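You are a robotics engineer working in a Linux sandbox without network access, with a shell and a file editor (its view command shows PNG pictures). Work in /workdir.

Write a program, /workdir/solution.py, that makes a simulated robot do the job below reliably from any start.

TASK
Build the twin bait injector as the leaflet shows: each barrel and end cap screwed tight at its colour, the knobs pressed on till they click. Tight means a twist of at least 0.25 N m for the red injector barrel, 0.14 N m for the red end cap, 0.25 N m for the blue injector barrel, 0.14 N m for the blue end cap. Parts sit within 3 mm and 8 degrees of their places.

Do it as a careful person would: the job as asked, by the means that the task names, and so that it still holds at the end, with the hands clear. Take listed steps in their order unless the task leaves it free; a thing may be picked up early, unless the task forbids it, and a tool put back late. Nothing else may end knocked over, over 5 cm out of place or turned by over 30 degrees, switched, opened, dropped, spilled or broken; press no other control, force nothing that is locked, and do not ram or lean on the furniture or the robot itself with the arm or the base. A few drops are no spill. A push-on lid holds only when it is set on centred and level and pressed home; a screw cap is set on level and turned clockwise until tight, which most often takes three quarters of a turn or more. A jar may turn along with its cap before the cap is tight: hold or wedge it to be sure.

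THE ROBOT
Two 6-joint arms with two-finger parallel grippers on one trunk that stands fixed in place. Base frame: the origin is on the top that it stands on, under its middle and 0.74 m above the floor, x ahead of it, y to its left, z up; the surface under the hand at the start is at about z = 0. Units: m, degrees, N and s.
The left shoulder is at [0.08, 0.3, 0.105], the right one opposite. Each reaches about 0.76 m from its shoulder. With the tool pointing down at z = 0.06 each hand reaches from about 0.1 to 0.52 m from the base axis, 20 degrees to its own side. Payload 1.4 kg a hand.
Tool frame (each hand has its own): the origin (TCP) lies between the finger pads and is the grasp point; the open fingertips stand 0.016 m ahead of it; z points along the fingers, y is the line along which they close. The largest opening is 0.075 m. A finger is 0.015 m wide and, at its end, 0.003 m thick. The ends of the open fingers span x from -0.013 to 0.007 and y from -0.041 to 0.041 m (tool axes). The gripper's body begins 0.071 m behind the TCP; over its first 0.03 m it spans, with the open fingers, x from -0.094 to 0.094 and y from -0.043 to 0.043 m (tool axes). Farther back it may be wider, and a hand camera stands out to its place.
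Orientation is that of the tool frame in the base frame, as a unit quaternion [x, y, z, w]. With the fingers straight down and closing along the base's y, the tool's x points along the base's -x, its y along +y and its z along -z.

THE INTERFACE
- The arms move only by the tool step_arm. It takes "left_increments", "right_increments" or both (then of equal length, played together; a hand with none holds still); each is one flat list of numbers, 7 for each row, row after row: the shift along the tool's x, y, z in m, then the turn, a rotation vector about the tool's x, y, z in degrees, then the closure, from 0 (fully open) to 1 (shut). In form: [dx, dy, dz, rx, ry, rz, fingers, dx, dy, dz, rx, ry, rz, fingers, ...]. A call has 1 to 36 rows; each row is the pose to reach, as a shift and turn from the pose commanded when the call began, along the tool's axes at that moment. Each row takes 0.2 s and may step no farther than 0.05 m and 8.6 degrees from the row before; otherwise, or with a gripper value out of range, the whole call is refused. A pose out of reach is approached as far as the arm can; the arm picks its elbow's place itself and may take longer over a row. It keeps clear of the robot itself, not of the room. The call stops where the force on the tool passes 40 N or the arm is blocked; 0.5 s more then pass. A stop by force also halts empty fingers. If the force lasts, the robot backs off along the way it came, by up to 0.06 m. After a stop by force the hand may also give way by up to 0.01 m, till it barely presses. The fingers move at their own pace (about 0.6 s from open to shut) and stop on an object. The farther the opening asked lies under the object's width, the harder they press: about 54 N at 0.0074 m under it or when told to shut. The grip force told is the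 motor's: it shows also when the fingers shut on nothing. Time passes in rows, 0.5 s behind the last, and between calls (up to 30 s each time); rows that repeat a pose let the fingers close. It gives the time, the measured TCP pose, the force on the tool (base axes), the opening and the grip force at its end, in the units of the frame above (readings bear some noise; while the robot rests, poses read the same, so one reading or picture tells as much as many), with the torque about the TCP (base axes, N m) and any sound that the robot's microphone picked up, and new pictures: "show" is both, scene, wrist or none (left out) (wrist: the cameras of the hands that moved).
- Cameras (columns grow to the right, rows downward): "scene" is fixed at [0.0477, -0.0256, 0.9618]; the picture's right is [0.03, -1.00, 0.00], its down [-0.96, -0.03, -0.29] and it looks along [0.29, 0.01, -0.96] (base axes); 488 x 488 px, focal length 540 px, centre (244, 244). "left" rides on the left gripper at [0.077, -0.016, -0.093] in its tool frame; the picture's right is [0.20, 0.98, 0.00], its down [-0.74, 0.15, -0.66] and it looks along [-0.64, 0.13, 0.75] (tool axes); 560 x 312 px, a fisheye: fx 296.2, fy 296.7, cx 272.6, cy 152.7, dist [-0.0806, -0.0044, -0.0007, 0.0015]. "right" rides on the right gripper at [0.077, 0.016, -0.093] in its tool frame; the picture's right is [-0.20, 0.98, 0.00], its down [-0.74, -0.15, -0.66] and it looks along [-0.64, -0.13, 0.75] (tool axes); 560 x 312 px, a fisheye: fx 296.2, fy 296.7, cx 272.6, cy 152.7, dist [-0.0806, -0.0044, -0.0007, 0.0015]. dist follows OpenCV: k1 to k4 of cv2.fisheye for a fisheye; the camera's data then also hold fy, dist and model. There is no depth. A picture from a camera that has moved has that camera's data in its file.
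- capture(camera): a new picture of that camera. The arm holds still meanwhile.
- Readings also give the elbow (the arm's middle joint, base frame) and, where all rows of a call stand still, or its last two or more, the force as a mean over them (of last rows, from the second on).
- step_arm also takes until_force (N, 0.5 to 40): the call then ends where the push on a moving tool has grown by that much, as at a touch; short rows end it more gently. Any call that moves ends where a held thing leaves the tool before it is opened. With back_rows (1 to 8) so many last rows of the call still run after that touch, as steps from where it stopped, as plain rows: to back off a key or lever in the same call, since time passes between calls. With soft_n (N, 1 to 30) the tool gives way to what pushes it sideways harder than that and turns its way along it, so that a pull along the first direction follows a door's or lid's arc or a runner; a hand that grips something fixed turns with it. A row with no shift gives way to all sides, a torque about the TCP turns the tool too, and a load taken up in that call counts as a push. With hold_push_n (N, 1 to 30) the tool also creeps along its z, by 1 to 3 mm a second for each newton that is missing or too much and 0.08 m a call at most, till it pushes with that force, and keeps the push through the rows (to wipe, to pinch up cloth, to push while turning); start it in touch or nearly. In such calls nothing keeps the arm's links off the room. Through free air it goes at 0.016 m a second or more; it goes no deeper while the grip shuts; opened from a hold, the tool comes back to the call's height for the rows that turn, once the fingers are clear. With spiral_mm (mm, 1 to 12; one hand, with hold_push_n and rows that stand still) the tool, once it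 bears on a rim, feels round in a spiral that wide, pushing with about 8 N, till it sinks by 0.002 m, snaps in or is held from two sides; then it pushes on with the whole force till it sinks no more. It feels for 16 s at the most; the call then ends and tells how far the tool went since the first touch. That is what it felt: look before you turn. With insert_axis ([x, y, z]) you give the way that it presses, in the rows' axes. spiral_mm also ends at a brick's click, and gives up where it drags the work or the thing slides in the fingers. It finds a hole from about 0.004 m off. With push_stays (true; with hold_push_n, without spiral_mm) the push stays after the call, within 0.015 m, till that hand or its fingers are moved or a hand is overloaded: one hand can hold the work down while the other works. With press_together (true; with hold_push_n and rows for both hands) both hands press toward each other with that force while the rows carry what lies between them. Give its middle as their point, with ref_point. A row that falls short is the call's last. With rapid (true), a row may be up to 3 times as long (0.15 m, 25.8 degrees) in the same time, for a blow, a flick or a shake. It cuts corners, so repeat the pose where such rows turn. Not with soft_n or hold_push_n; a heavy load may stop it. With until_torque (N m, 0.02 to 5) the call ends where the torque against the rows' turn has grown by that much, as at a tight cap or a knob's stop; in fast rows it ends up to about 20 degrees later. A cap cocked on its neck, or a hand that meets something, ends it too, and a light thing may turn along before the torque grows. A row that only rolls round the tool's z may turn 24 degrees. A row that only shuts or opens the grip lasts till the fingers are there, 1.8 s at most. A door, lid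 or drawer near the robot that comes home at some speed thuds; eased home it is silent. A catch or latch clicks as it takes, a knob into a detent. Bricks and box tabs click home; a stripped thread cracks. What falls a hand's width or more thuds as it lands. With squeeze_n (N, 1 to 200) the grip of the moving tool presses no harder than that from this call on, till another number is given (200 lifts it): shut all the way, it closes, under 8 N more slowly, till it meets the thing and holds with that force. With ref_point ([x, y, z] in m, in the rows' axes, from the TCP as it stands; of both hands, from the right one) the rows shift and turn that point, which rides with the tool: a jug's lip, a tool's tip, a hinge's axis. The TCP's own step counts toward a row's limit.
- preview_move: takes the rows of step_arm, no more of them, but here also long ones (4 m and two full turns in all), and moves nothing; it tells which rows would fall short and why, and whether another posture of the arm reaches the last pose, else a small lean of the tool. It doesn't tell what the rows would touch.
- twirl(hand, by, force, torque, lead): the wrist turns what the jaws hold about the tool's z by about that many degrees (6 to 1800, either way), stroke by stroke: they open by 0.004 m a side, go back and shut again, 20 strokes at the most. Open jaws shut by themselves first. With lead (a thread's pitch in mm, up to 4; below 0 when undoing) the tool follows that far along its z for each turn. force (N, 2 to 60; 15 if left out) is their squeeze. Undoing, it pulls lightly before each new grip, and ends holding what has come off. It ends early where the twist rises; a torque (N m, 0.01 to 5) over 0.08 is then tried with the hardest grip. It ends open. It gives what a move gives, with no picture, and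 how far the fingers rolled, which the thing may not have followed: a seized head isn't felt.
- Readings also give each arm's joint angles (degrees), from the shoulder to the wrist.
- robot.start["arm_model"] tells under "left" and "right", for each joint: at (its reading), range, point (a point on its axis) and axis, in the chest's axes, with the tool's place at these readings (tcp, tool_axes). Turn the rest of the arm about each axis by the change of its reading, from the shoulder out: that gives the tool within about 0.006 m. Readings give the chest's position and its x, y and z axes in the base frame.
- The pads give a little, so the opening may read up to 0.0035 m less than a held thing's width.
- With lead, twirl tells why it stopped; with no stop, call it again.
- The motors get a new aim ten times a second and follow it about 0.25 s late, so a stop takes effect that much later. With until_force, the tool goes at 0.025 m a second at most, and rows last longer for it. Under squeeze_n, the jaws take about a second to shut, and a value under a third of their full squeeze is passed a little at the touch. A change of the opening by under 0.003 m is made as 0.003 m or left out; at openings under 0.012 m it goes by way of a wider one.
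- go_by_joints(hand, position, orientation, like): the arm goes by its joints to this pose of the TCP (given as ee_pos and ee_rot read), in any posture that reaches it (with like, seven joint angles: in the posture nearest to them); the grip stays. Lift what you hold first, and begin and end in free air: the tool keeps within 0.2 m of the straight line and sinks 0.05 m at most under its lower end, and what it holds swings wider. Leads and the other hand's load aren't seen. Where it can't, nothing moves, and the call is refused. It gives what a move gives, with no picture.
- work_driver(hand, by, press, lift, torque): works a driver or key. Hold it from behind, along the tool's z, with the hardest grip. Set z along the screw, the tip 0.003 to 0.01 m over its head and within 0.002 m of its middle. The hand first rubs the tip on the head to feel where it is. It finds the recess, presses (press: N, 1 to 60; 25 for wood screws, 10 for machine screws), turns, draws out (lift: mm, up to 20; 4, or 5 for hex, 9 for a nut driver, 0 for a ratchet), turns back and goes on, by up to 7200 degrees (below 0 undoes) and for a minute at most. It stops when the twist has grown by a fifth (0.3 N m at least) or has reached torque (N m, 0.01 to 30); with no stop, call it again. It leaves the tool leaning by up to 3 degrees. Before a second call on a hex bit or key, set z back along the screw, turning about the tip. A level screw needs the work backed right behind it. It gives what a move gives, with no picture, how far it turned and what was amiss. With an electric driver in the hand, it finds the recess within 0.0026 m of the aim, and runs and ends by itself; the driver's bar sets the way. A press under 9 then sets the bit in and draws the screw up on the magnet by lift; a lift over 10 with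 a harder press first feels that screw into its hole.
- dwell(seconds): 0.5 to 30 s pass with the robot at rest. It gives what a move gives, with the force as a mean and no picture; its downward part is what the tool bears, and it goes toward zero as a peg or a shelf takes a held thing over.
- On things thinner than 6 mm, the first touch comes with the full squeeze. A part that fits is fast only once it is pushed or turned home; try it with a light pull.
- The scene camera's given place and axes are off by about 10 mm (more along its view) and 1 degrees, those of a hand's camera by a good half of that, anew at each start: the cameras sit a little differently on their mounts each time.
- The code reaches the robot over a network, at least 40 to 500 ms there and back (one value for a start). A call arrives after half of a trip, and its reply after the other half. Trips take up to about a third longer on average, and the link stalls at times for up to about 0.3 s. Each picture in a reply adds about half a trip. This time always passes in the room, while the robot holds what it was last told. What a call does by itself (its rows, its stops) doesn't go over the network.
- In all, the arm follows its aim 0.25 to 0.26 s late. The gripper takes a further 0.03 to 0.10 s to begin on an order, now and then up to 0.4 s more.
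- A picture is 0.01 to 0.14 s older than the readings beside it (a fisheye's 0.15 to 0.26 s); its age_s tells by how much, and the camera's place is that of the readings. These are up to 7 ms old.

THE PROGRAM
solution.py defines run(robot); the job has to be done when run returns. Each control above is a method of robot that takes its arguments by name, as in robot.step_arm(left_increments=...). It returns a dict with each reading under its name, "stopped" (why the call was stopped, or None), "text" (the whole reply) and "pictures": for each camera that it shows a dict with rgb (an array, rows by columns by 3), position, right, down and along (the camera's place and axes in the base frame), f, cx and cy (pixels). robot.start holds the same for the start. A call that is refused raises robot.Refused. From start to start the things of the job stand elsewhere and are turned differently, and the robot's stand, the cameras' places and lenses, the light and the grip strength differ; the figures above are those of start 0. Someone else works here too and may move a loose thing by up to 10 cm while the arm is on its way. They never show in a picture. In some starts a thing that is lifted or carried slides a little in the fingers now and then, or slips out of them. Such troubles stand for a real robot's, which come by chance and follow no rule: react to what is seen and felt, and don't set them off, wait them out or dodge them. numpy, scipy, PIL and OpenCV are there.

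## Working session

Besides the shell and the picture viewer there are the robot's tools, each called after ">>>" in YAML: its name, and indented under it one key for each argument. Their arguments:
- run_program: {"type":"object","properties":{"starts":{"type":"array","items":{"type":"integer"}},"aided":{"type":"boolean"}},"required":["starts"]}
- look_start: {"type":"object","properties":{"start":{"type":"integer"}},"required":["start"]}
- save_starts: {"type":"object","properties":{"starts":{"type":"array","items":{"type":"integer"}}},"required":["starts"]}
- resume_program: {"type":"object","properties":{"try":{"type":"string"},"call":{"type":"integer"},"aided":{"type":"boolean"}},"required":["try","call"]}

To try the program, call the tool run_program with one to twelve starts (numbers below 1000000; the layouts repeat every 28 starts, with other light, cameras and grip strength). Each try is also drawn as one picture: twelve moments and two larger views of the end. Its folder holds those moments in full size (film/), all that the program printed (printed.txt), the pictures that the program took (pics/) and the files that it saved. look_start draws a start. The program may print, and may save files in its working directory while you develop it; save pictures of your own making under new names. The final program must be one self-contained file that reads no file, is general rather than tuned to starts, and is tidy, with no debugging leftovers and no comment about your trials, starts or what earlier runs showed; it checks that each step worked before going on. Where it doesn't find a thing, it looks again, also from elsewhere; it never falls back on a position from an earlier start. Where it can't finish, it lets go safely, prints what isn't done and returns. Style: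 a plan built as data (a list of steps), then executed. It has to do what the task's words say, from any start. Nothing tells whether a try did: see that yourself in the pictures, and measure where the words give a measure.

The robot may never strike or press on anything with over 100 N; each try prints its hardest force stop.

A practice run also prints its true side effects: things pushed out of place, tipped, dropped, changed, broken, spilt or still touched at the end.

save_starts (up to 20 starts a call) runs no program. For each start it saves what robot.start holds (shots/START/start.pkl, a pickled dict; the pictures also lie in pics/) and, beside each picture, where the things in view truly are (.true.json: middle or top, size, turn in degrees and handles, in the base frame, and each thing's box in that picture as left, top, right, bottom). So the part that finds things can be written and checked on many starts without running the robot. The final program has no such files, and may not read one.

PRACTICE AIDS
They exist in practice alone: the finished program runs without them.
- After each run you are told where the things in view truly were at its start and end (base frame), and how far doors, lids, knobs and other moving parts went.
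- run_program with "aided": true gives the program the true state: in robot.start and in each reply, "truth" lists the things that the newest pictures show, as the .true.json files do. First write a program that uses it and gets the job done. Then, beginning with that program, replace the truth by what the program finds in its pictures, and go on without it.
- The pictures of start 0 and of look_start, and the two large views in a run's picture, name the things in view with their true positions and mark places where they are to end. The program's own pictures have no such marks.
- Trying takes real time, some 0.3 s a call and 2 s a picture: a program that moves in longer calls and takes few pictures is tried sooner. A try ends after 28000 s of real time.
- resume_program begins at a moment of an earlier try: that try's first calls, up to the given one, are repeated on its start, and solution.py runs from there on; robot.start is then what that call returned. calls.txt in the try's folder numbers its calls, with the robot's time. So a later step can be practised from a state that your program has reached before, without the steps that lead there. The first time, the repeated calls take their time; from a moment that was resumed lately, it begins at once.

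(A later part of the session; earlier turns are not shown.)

View /workdir/v/m0.png

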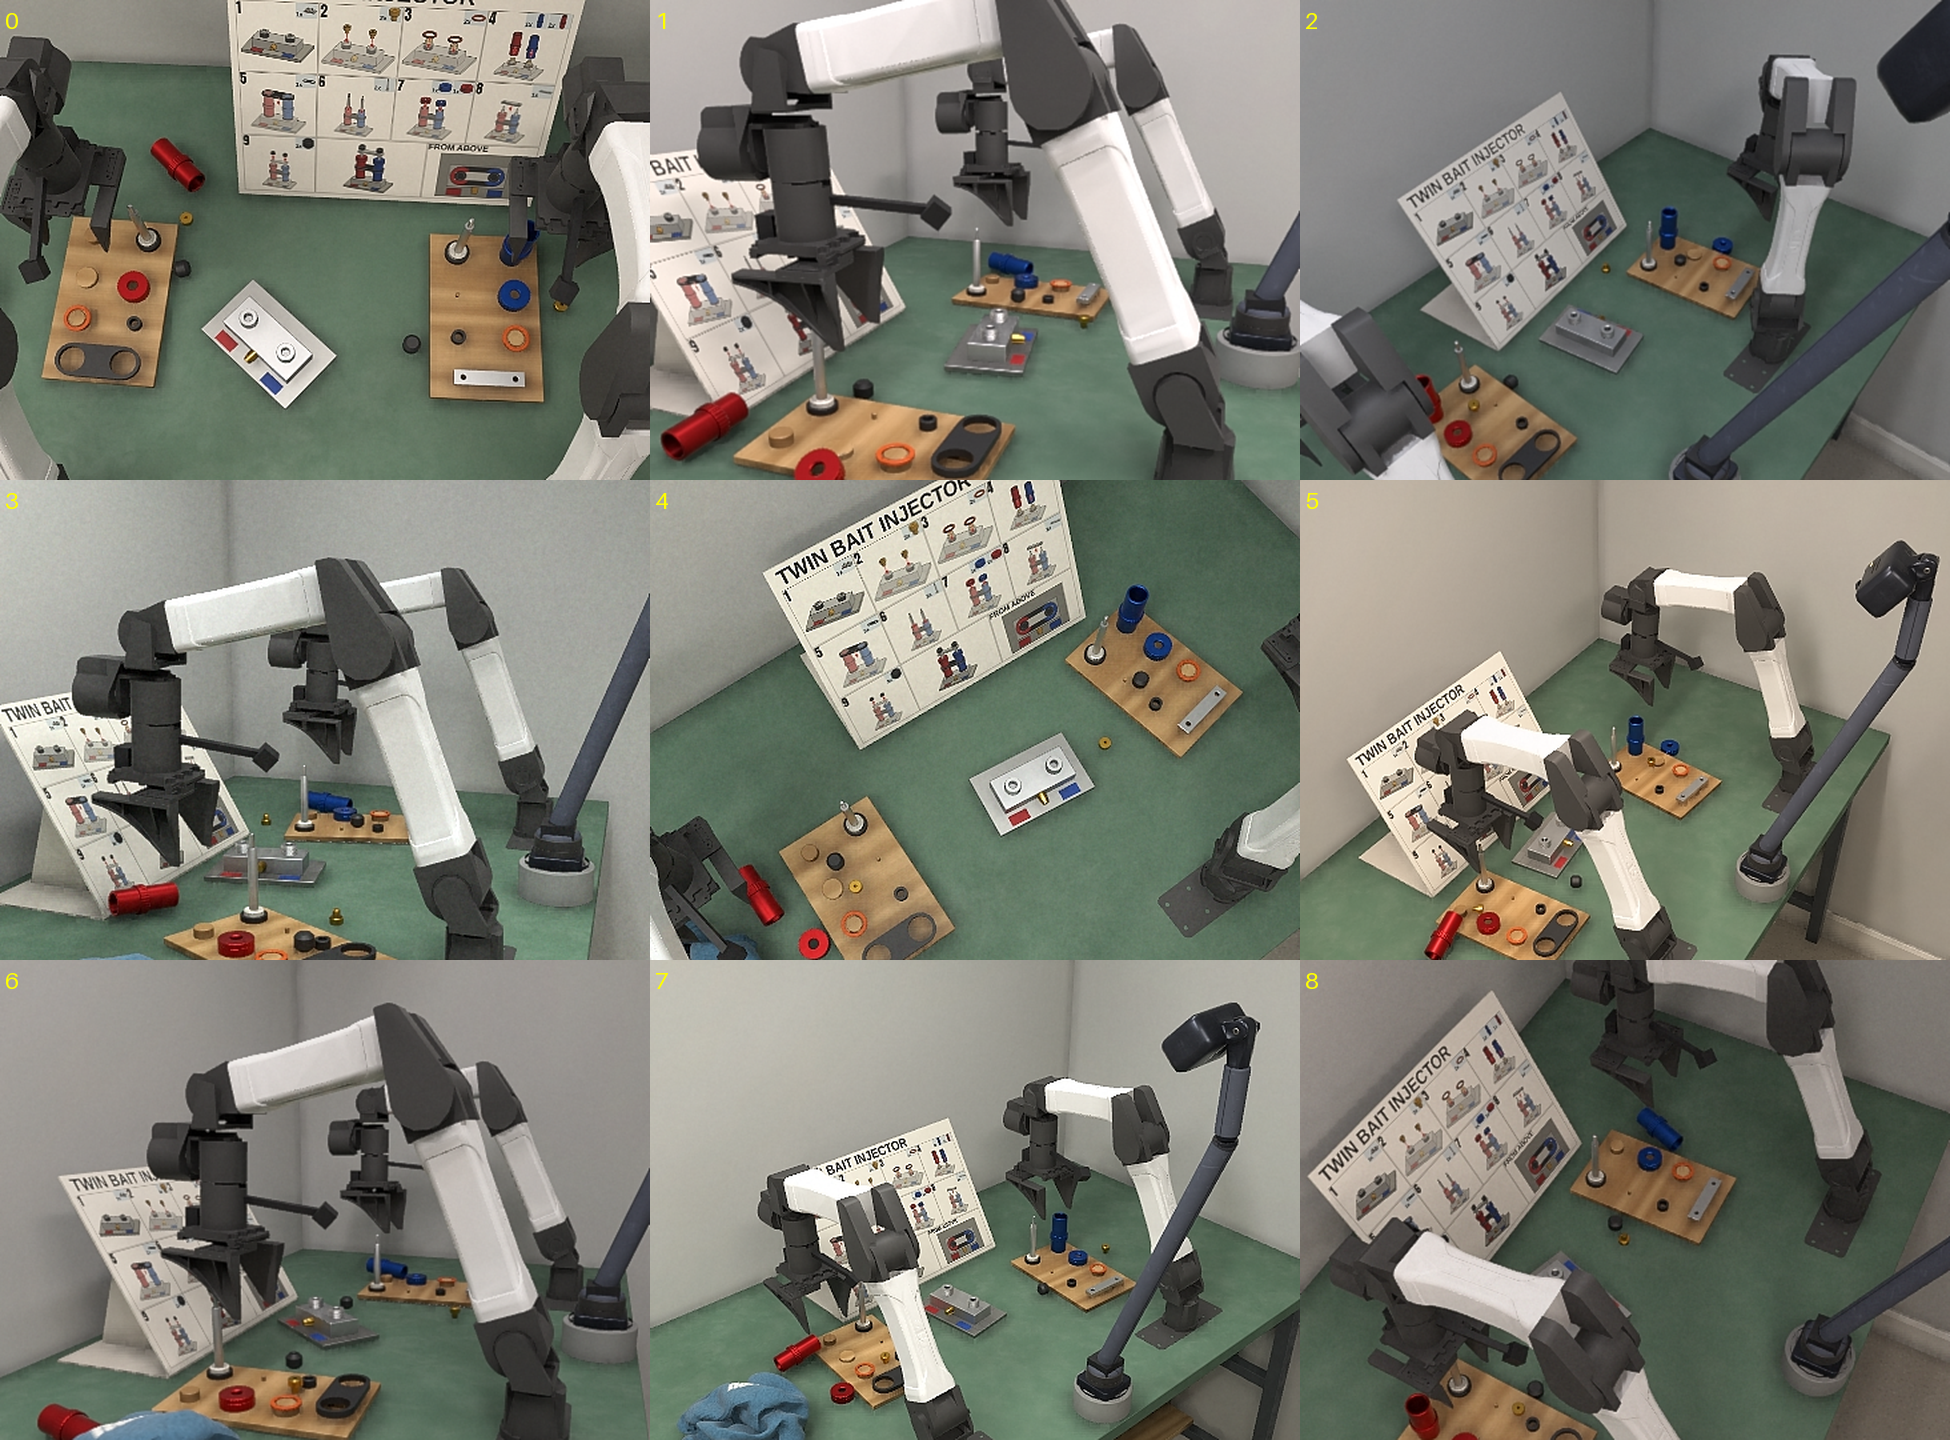

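View /workdir/v/m1.png

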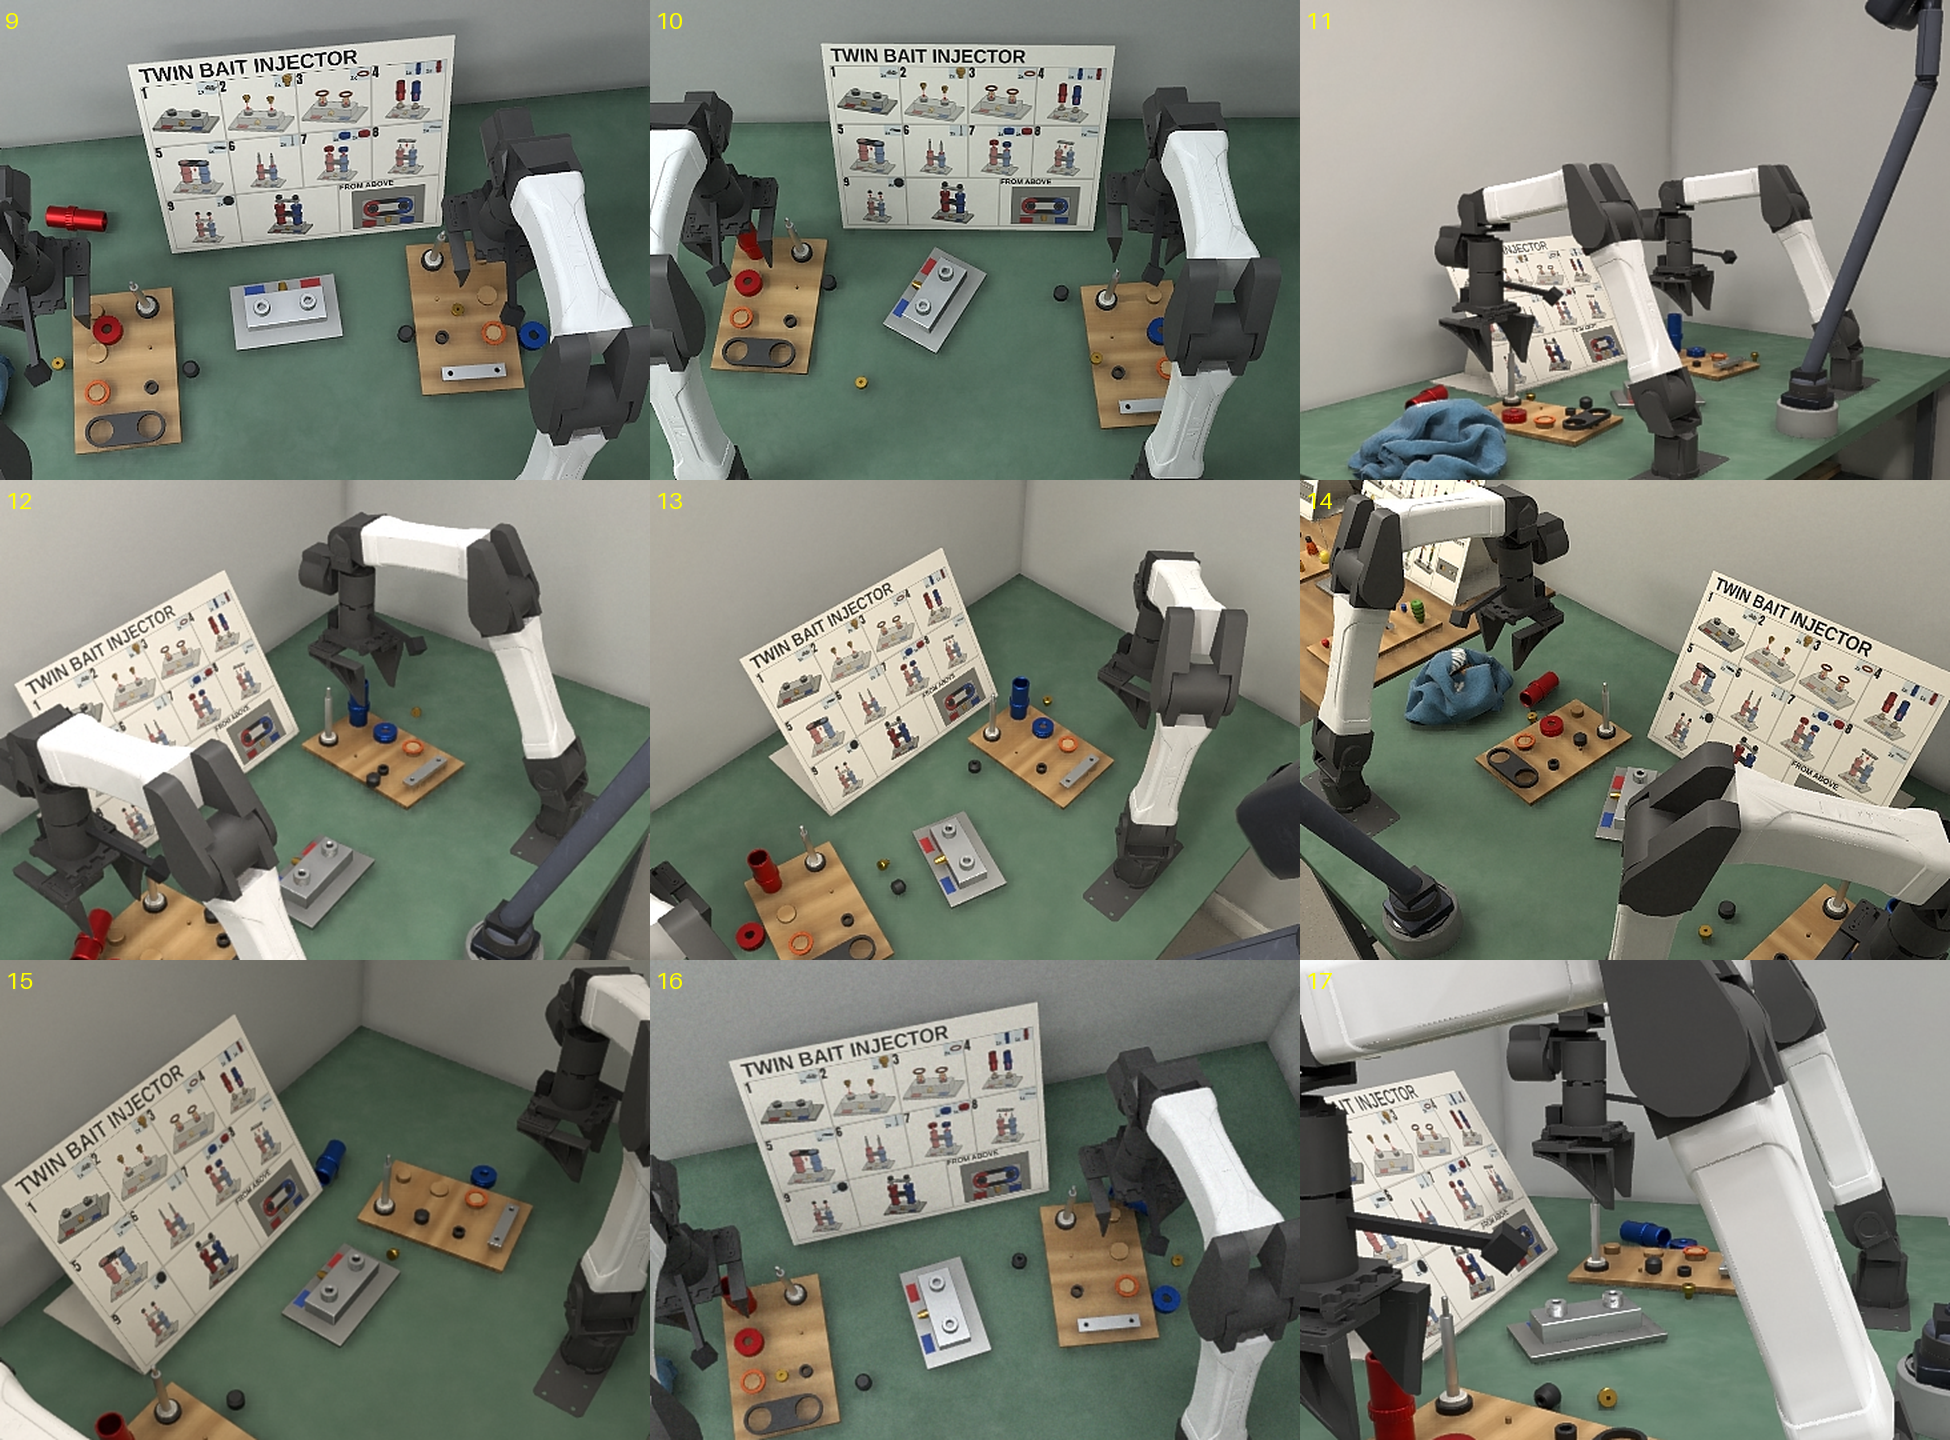

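View /workdir/v/m2.png

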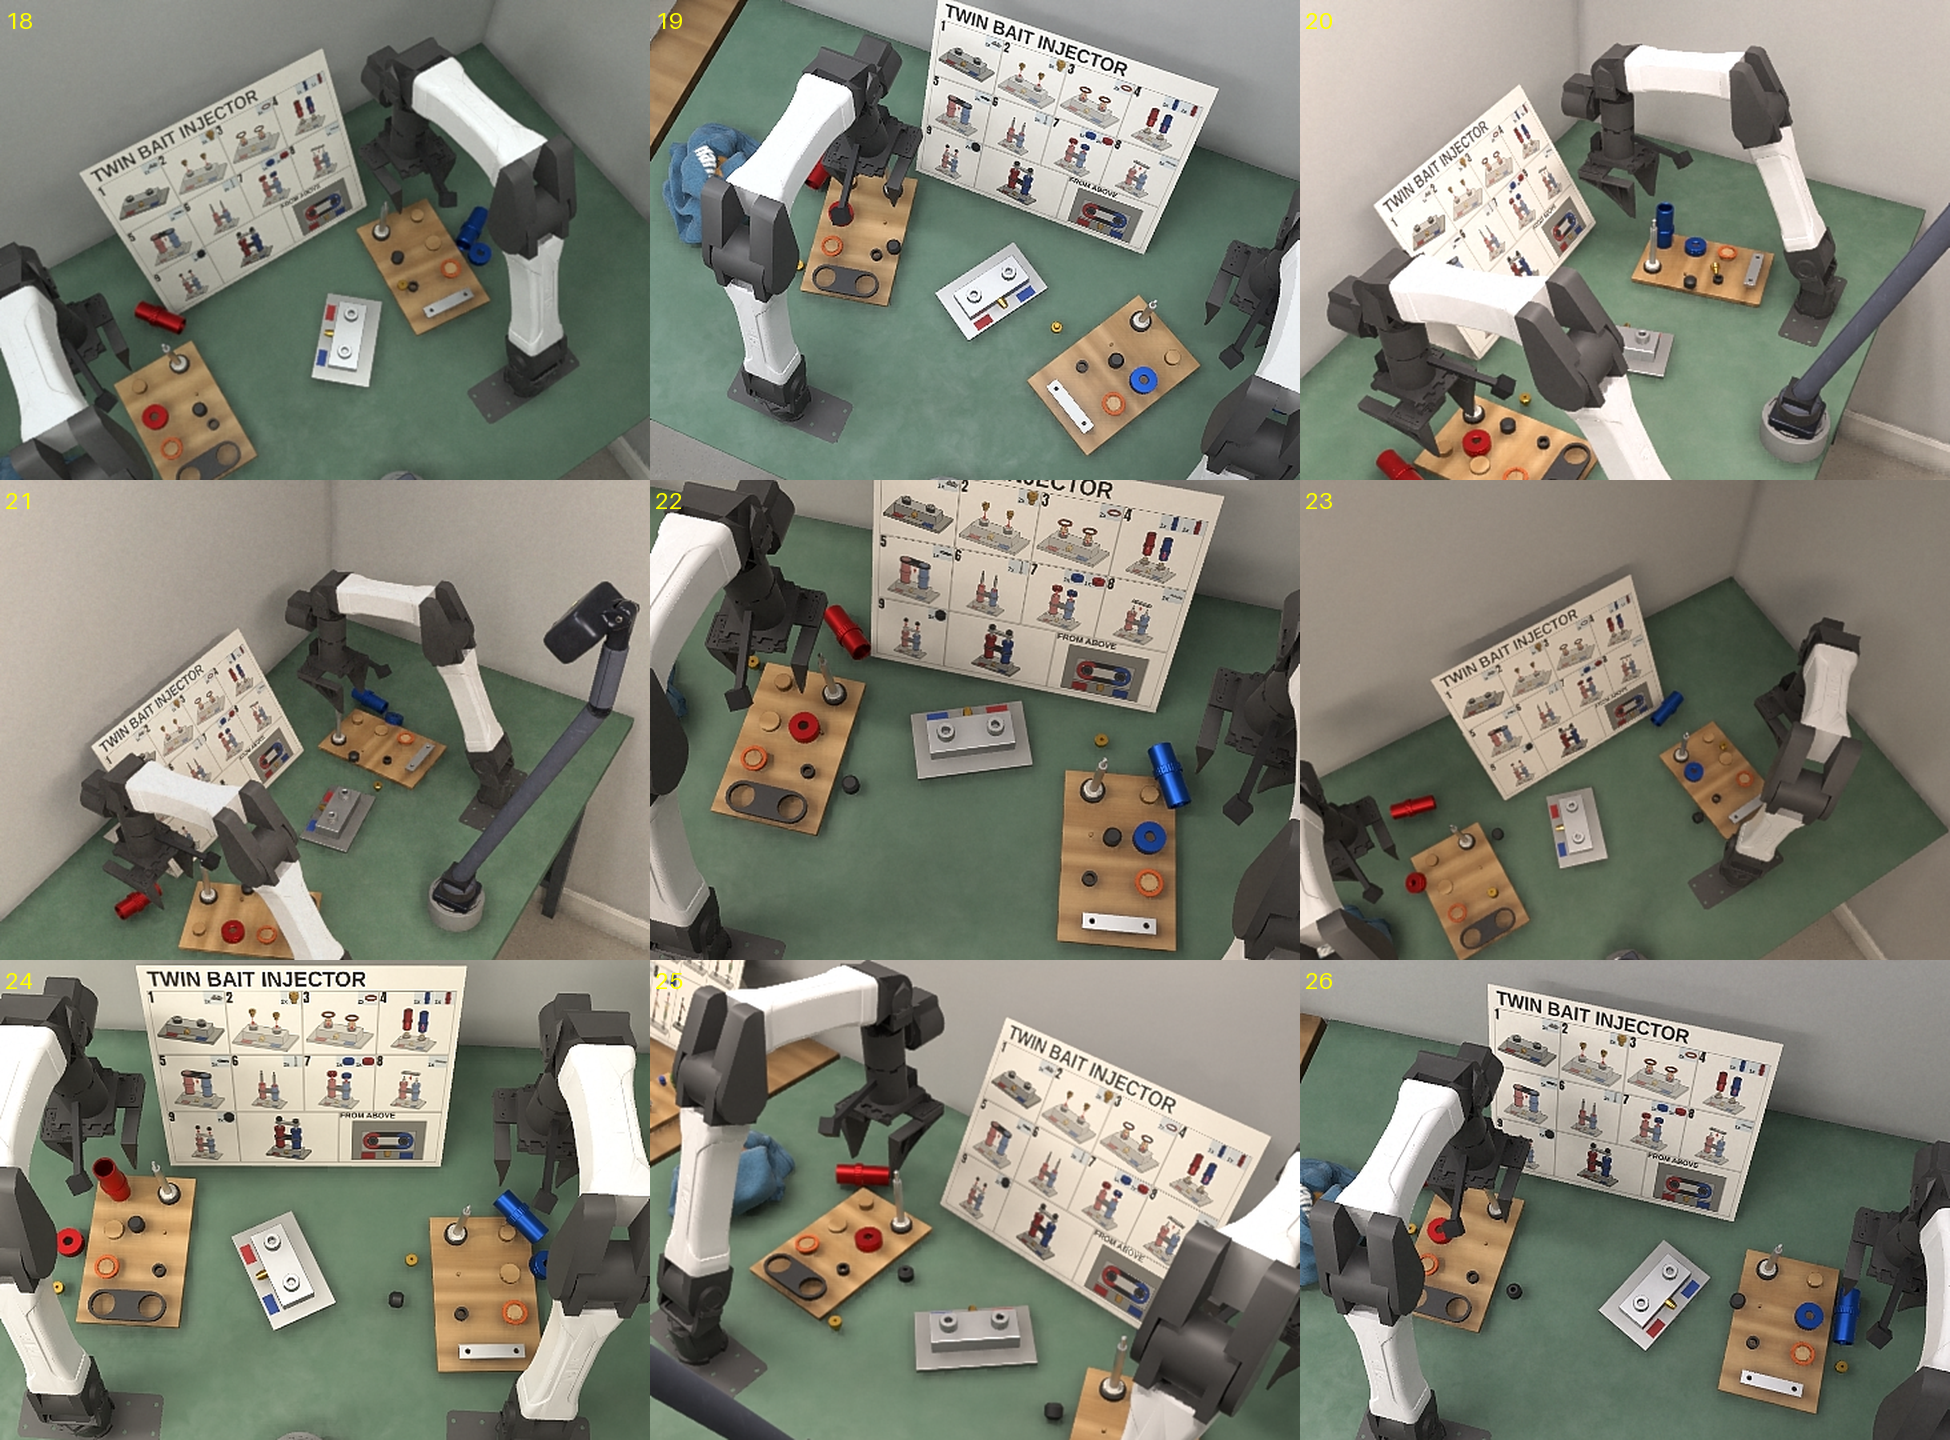

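```bash
cd /workdir; python3 - <<'E'
import json,collections
R=collections.defaultdict(list)
for s in range(27):
    T={}
    for c in ['scene','left','right']:
        for t in json.load(open(f'/workdir/shots/{s}/pics/000_{c}.true.json'))['things']:
            T[(t['name'],tuple(t['centre']))]=t
    for t in T.values(): R[t['name']].append((s,t))
for n,L in R.items():
    print(n,len(L),set(tuple(t['size']) for s,t in L), set(k for s,t in L for k in t))
    print('   tilt/z', sorted(collections.Counter((t['tilt'],t['centre'][2]) for s,t in L).items()))
    import numpy as np
    C=np.array([t['centre'] for s,t in L]); C[:,1]=abs(C[:,1]); print('   x',C[:,0].min(),C[:,0].max(),'|y|',C[:,1].min(),C[:,1].max())
for n in ['red end cap','blue end cap']:
    print([(s,t['centre'],t['tilt']) for s,t in R[n] if t['tilt'] or t['centre'][2]!=0.02])
import pickle
for s in range(27):
    d=pickle.load(open(f'shots/{s}/start.pkl','rb'))
    p=d['pictures']
    print(s,p['scene']['position'],p['scene']['f'],p['scene']['rgb'].shape,p['left']['rgb'].shape,p['left']['f'],p['right']['f'],d['left_ee_pos'],d['right_ee_pos'],d['chest position'])
E
```

```text
blending block 27 {(0.16, 0.1, 0.048)} {'yaw', 'centre', 'box', 'foot_top_z', 'name', 'size', 'tilt'}
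   tilt/z [((0, 0.024), 27)]
   x 0.28 0.424 |y| 0.001 0.193
nozzle insert 54 {(0.018, 0.018, 0.019)} {'yaw', 'centre', 'box', 'foot_top_z', 'name', 'size', 'tilt'}
   tilt/z [((0, 0.01), 27), ((0, 0.022), 12), ((0, 0.023), 2), ((67, 0.008), 2), ((68, 0.008), 4), ((68, 0.02), 1), ((90, 0.021), 1), ((180, 0.01), 5)]
   x 0.196 0.516 |y| 0.02 0.492
seal ring 54 {(0.036, 0.036, 0.004)} {'yaw', 'centre', 'box', 'foot_top_z', 'name', 'size', 'tilt'}
   tilt/z [((0, 0.023), 54)]
   x 0.214 0.351 |y| 0.163 0.467
plunger rod 54 {(0.025, 0.025, 0.11)} {'yaw', 'centre', 'box', 'foot_top_z', 'name', 'size', 'tilt'}
   tilt/z [((0, 0.067), 54)]
   x 0.331 0.477 |y| 0.059 0.399
barrel brace 26 {(0.112, 0.044, 0.008)} {'yaw', 'centre', 'foot_top_z', 'name', 'size', 'tilt'}
   tilt/z [((0, 0.024), 26)]
   x 0.199 0.291 |y| 0.126 0.358
link bar 27 {(0.092, 0.02, 0.008)} {'yaw', 'centre', 'box', 'foot_top_z', 'name', 'size', 'tilt'}
   tilt/z [((0, 0.024), 27)]
   x 0.154 0.294 |y| 0.118 0.436
red injector barrel 27 {(0.039, 0.039, 0.085)} {'yaw', 'centre', 'box', 'foot_top_z', 'name', 'size', 'tilt'}
   tilt/z [((0, 0.055), 8), ((80, 0.023), 2), ((92, 0.031), 1), ((94, 0.019), 15), ((110, 0.03), 1)]
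   x 0.397 0.597 |y| 0.133 0.499
red end cap 27 {(0.042, 0.042, 0.016)} {'yaw', 'centre', 'foot_top_z', 'name', 'size', 'tilt'}
   tilt/z [((0, 0.008), 4), ((0, 0.02), 20), ((25, 0.016), 1), ((27, 0.016), 1), ((31, 0.018), 1)]
   x 0.307 0.415 |y| 0.164 0.411
push knob 54 {(0.024, 0.024, 0.021)} {'yaw', 'centre', 'box', 'foot_top_z', 'name', 'size', 'tilt'}
   tilt/z [((0, 0.011), 15), ((0, 0.023), 24), ((51, 0.012), 1), ((81, 0.012), 3), ((90, 0.012), 5), ((180, 0.011), 6)]
   x 0.194 0.428 |y| 0.006 0.393
blue injector barrel 27 {(0.039, 0.039, 0.085)} {'yaw', 'centre', 'box', 'foot_top_z', 'name', 'size', 'tilt'}
   tilt/z [((0, 0.055), 10), ((94, 0.019), 12), ((94, 0.031), 2), ((96, 0.02), 1), ((96, 0.031), 1), ((110, 0.03), 1)]
   x 0.336 0.606 |y| 0.194 0.498
blue end cap 27 {(0.042, 0.042, 0.016)} {'yaw', 'centre', 'box', 'foot_top_z', 'name', 'size', 'tilt'}
   tilt/z [((0, 0.008), 8), ((0, 0.02), 17), ((22, 0.015), 1), ((25, 0.016), 1)]
   x 0.273 0.408 |y| 0.209 0.523
injector parts board 23 {(0.15, 0.235, 0.024)} {'yaw', 'centre', 'box', 'foot_top_z', 'name', 'size', 'tilt'}
   tilt/z [((0, 0.012), 23)]
   x 0.299 0.383 |y| 0.18 0.344Traceback (most recent call last):
  File "<stdin>", line 10, in <module>
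  File "<stdin>", line 10, in <genexpr>
KeyError: 'size'
```

```bash
cd /workdir; python3 -c "
from PIL import Image, ImageDraw
M=Image.new('RGB',(3*560,4*312))
for i in range(12):
    s=i//2+1
    im=Image.open(f'shots/{s}/pics/000_{[\"left\",\"right\"][i%2]}.png')
    ImageDraw.Draw(im).text((5,5),str(s),fill='yellow',font_size=24)
    M.paste(im,((i%3)*560,(i//3)*312))
M.save(f'v/a.png')
"
```

```text
(no output)
```

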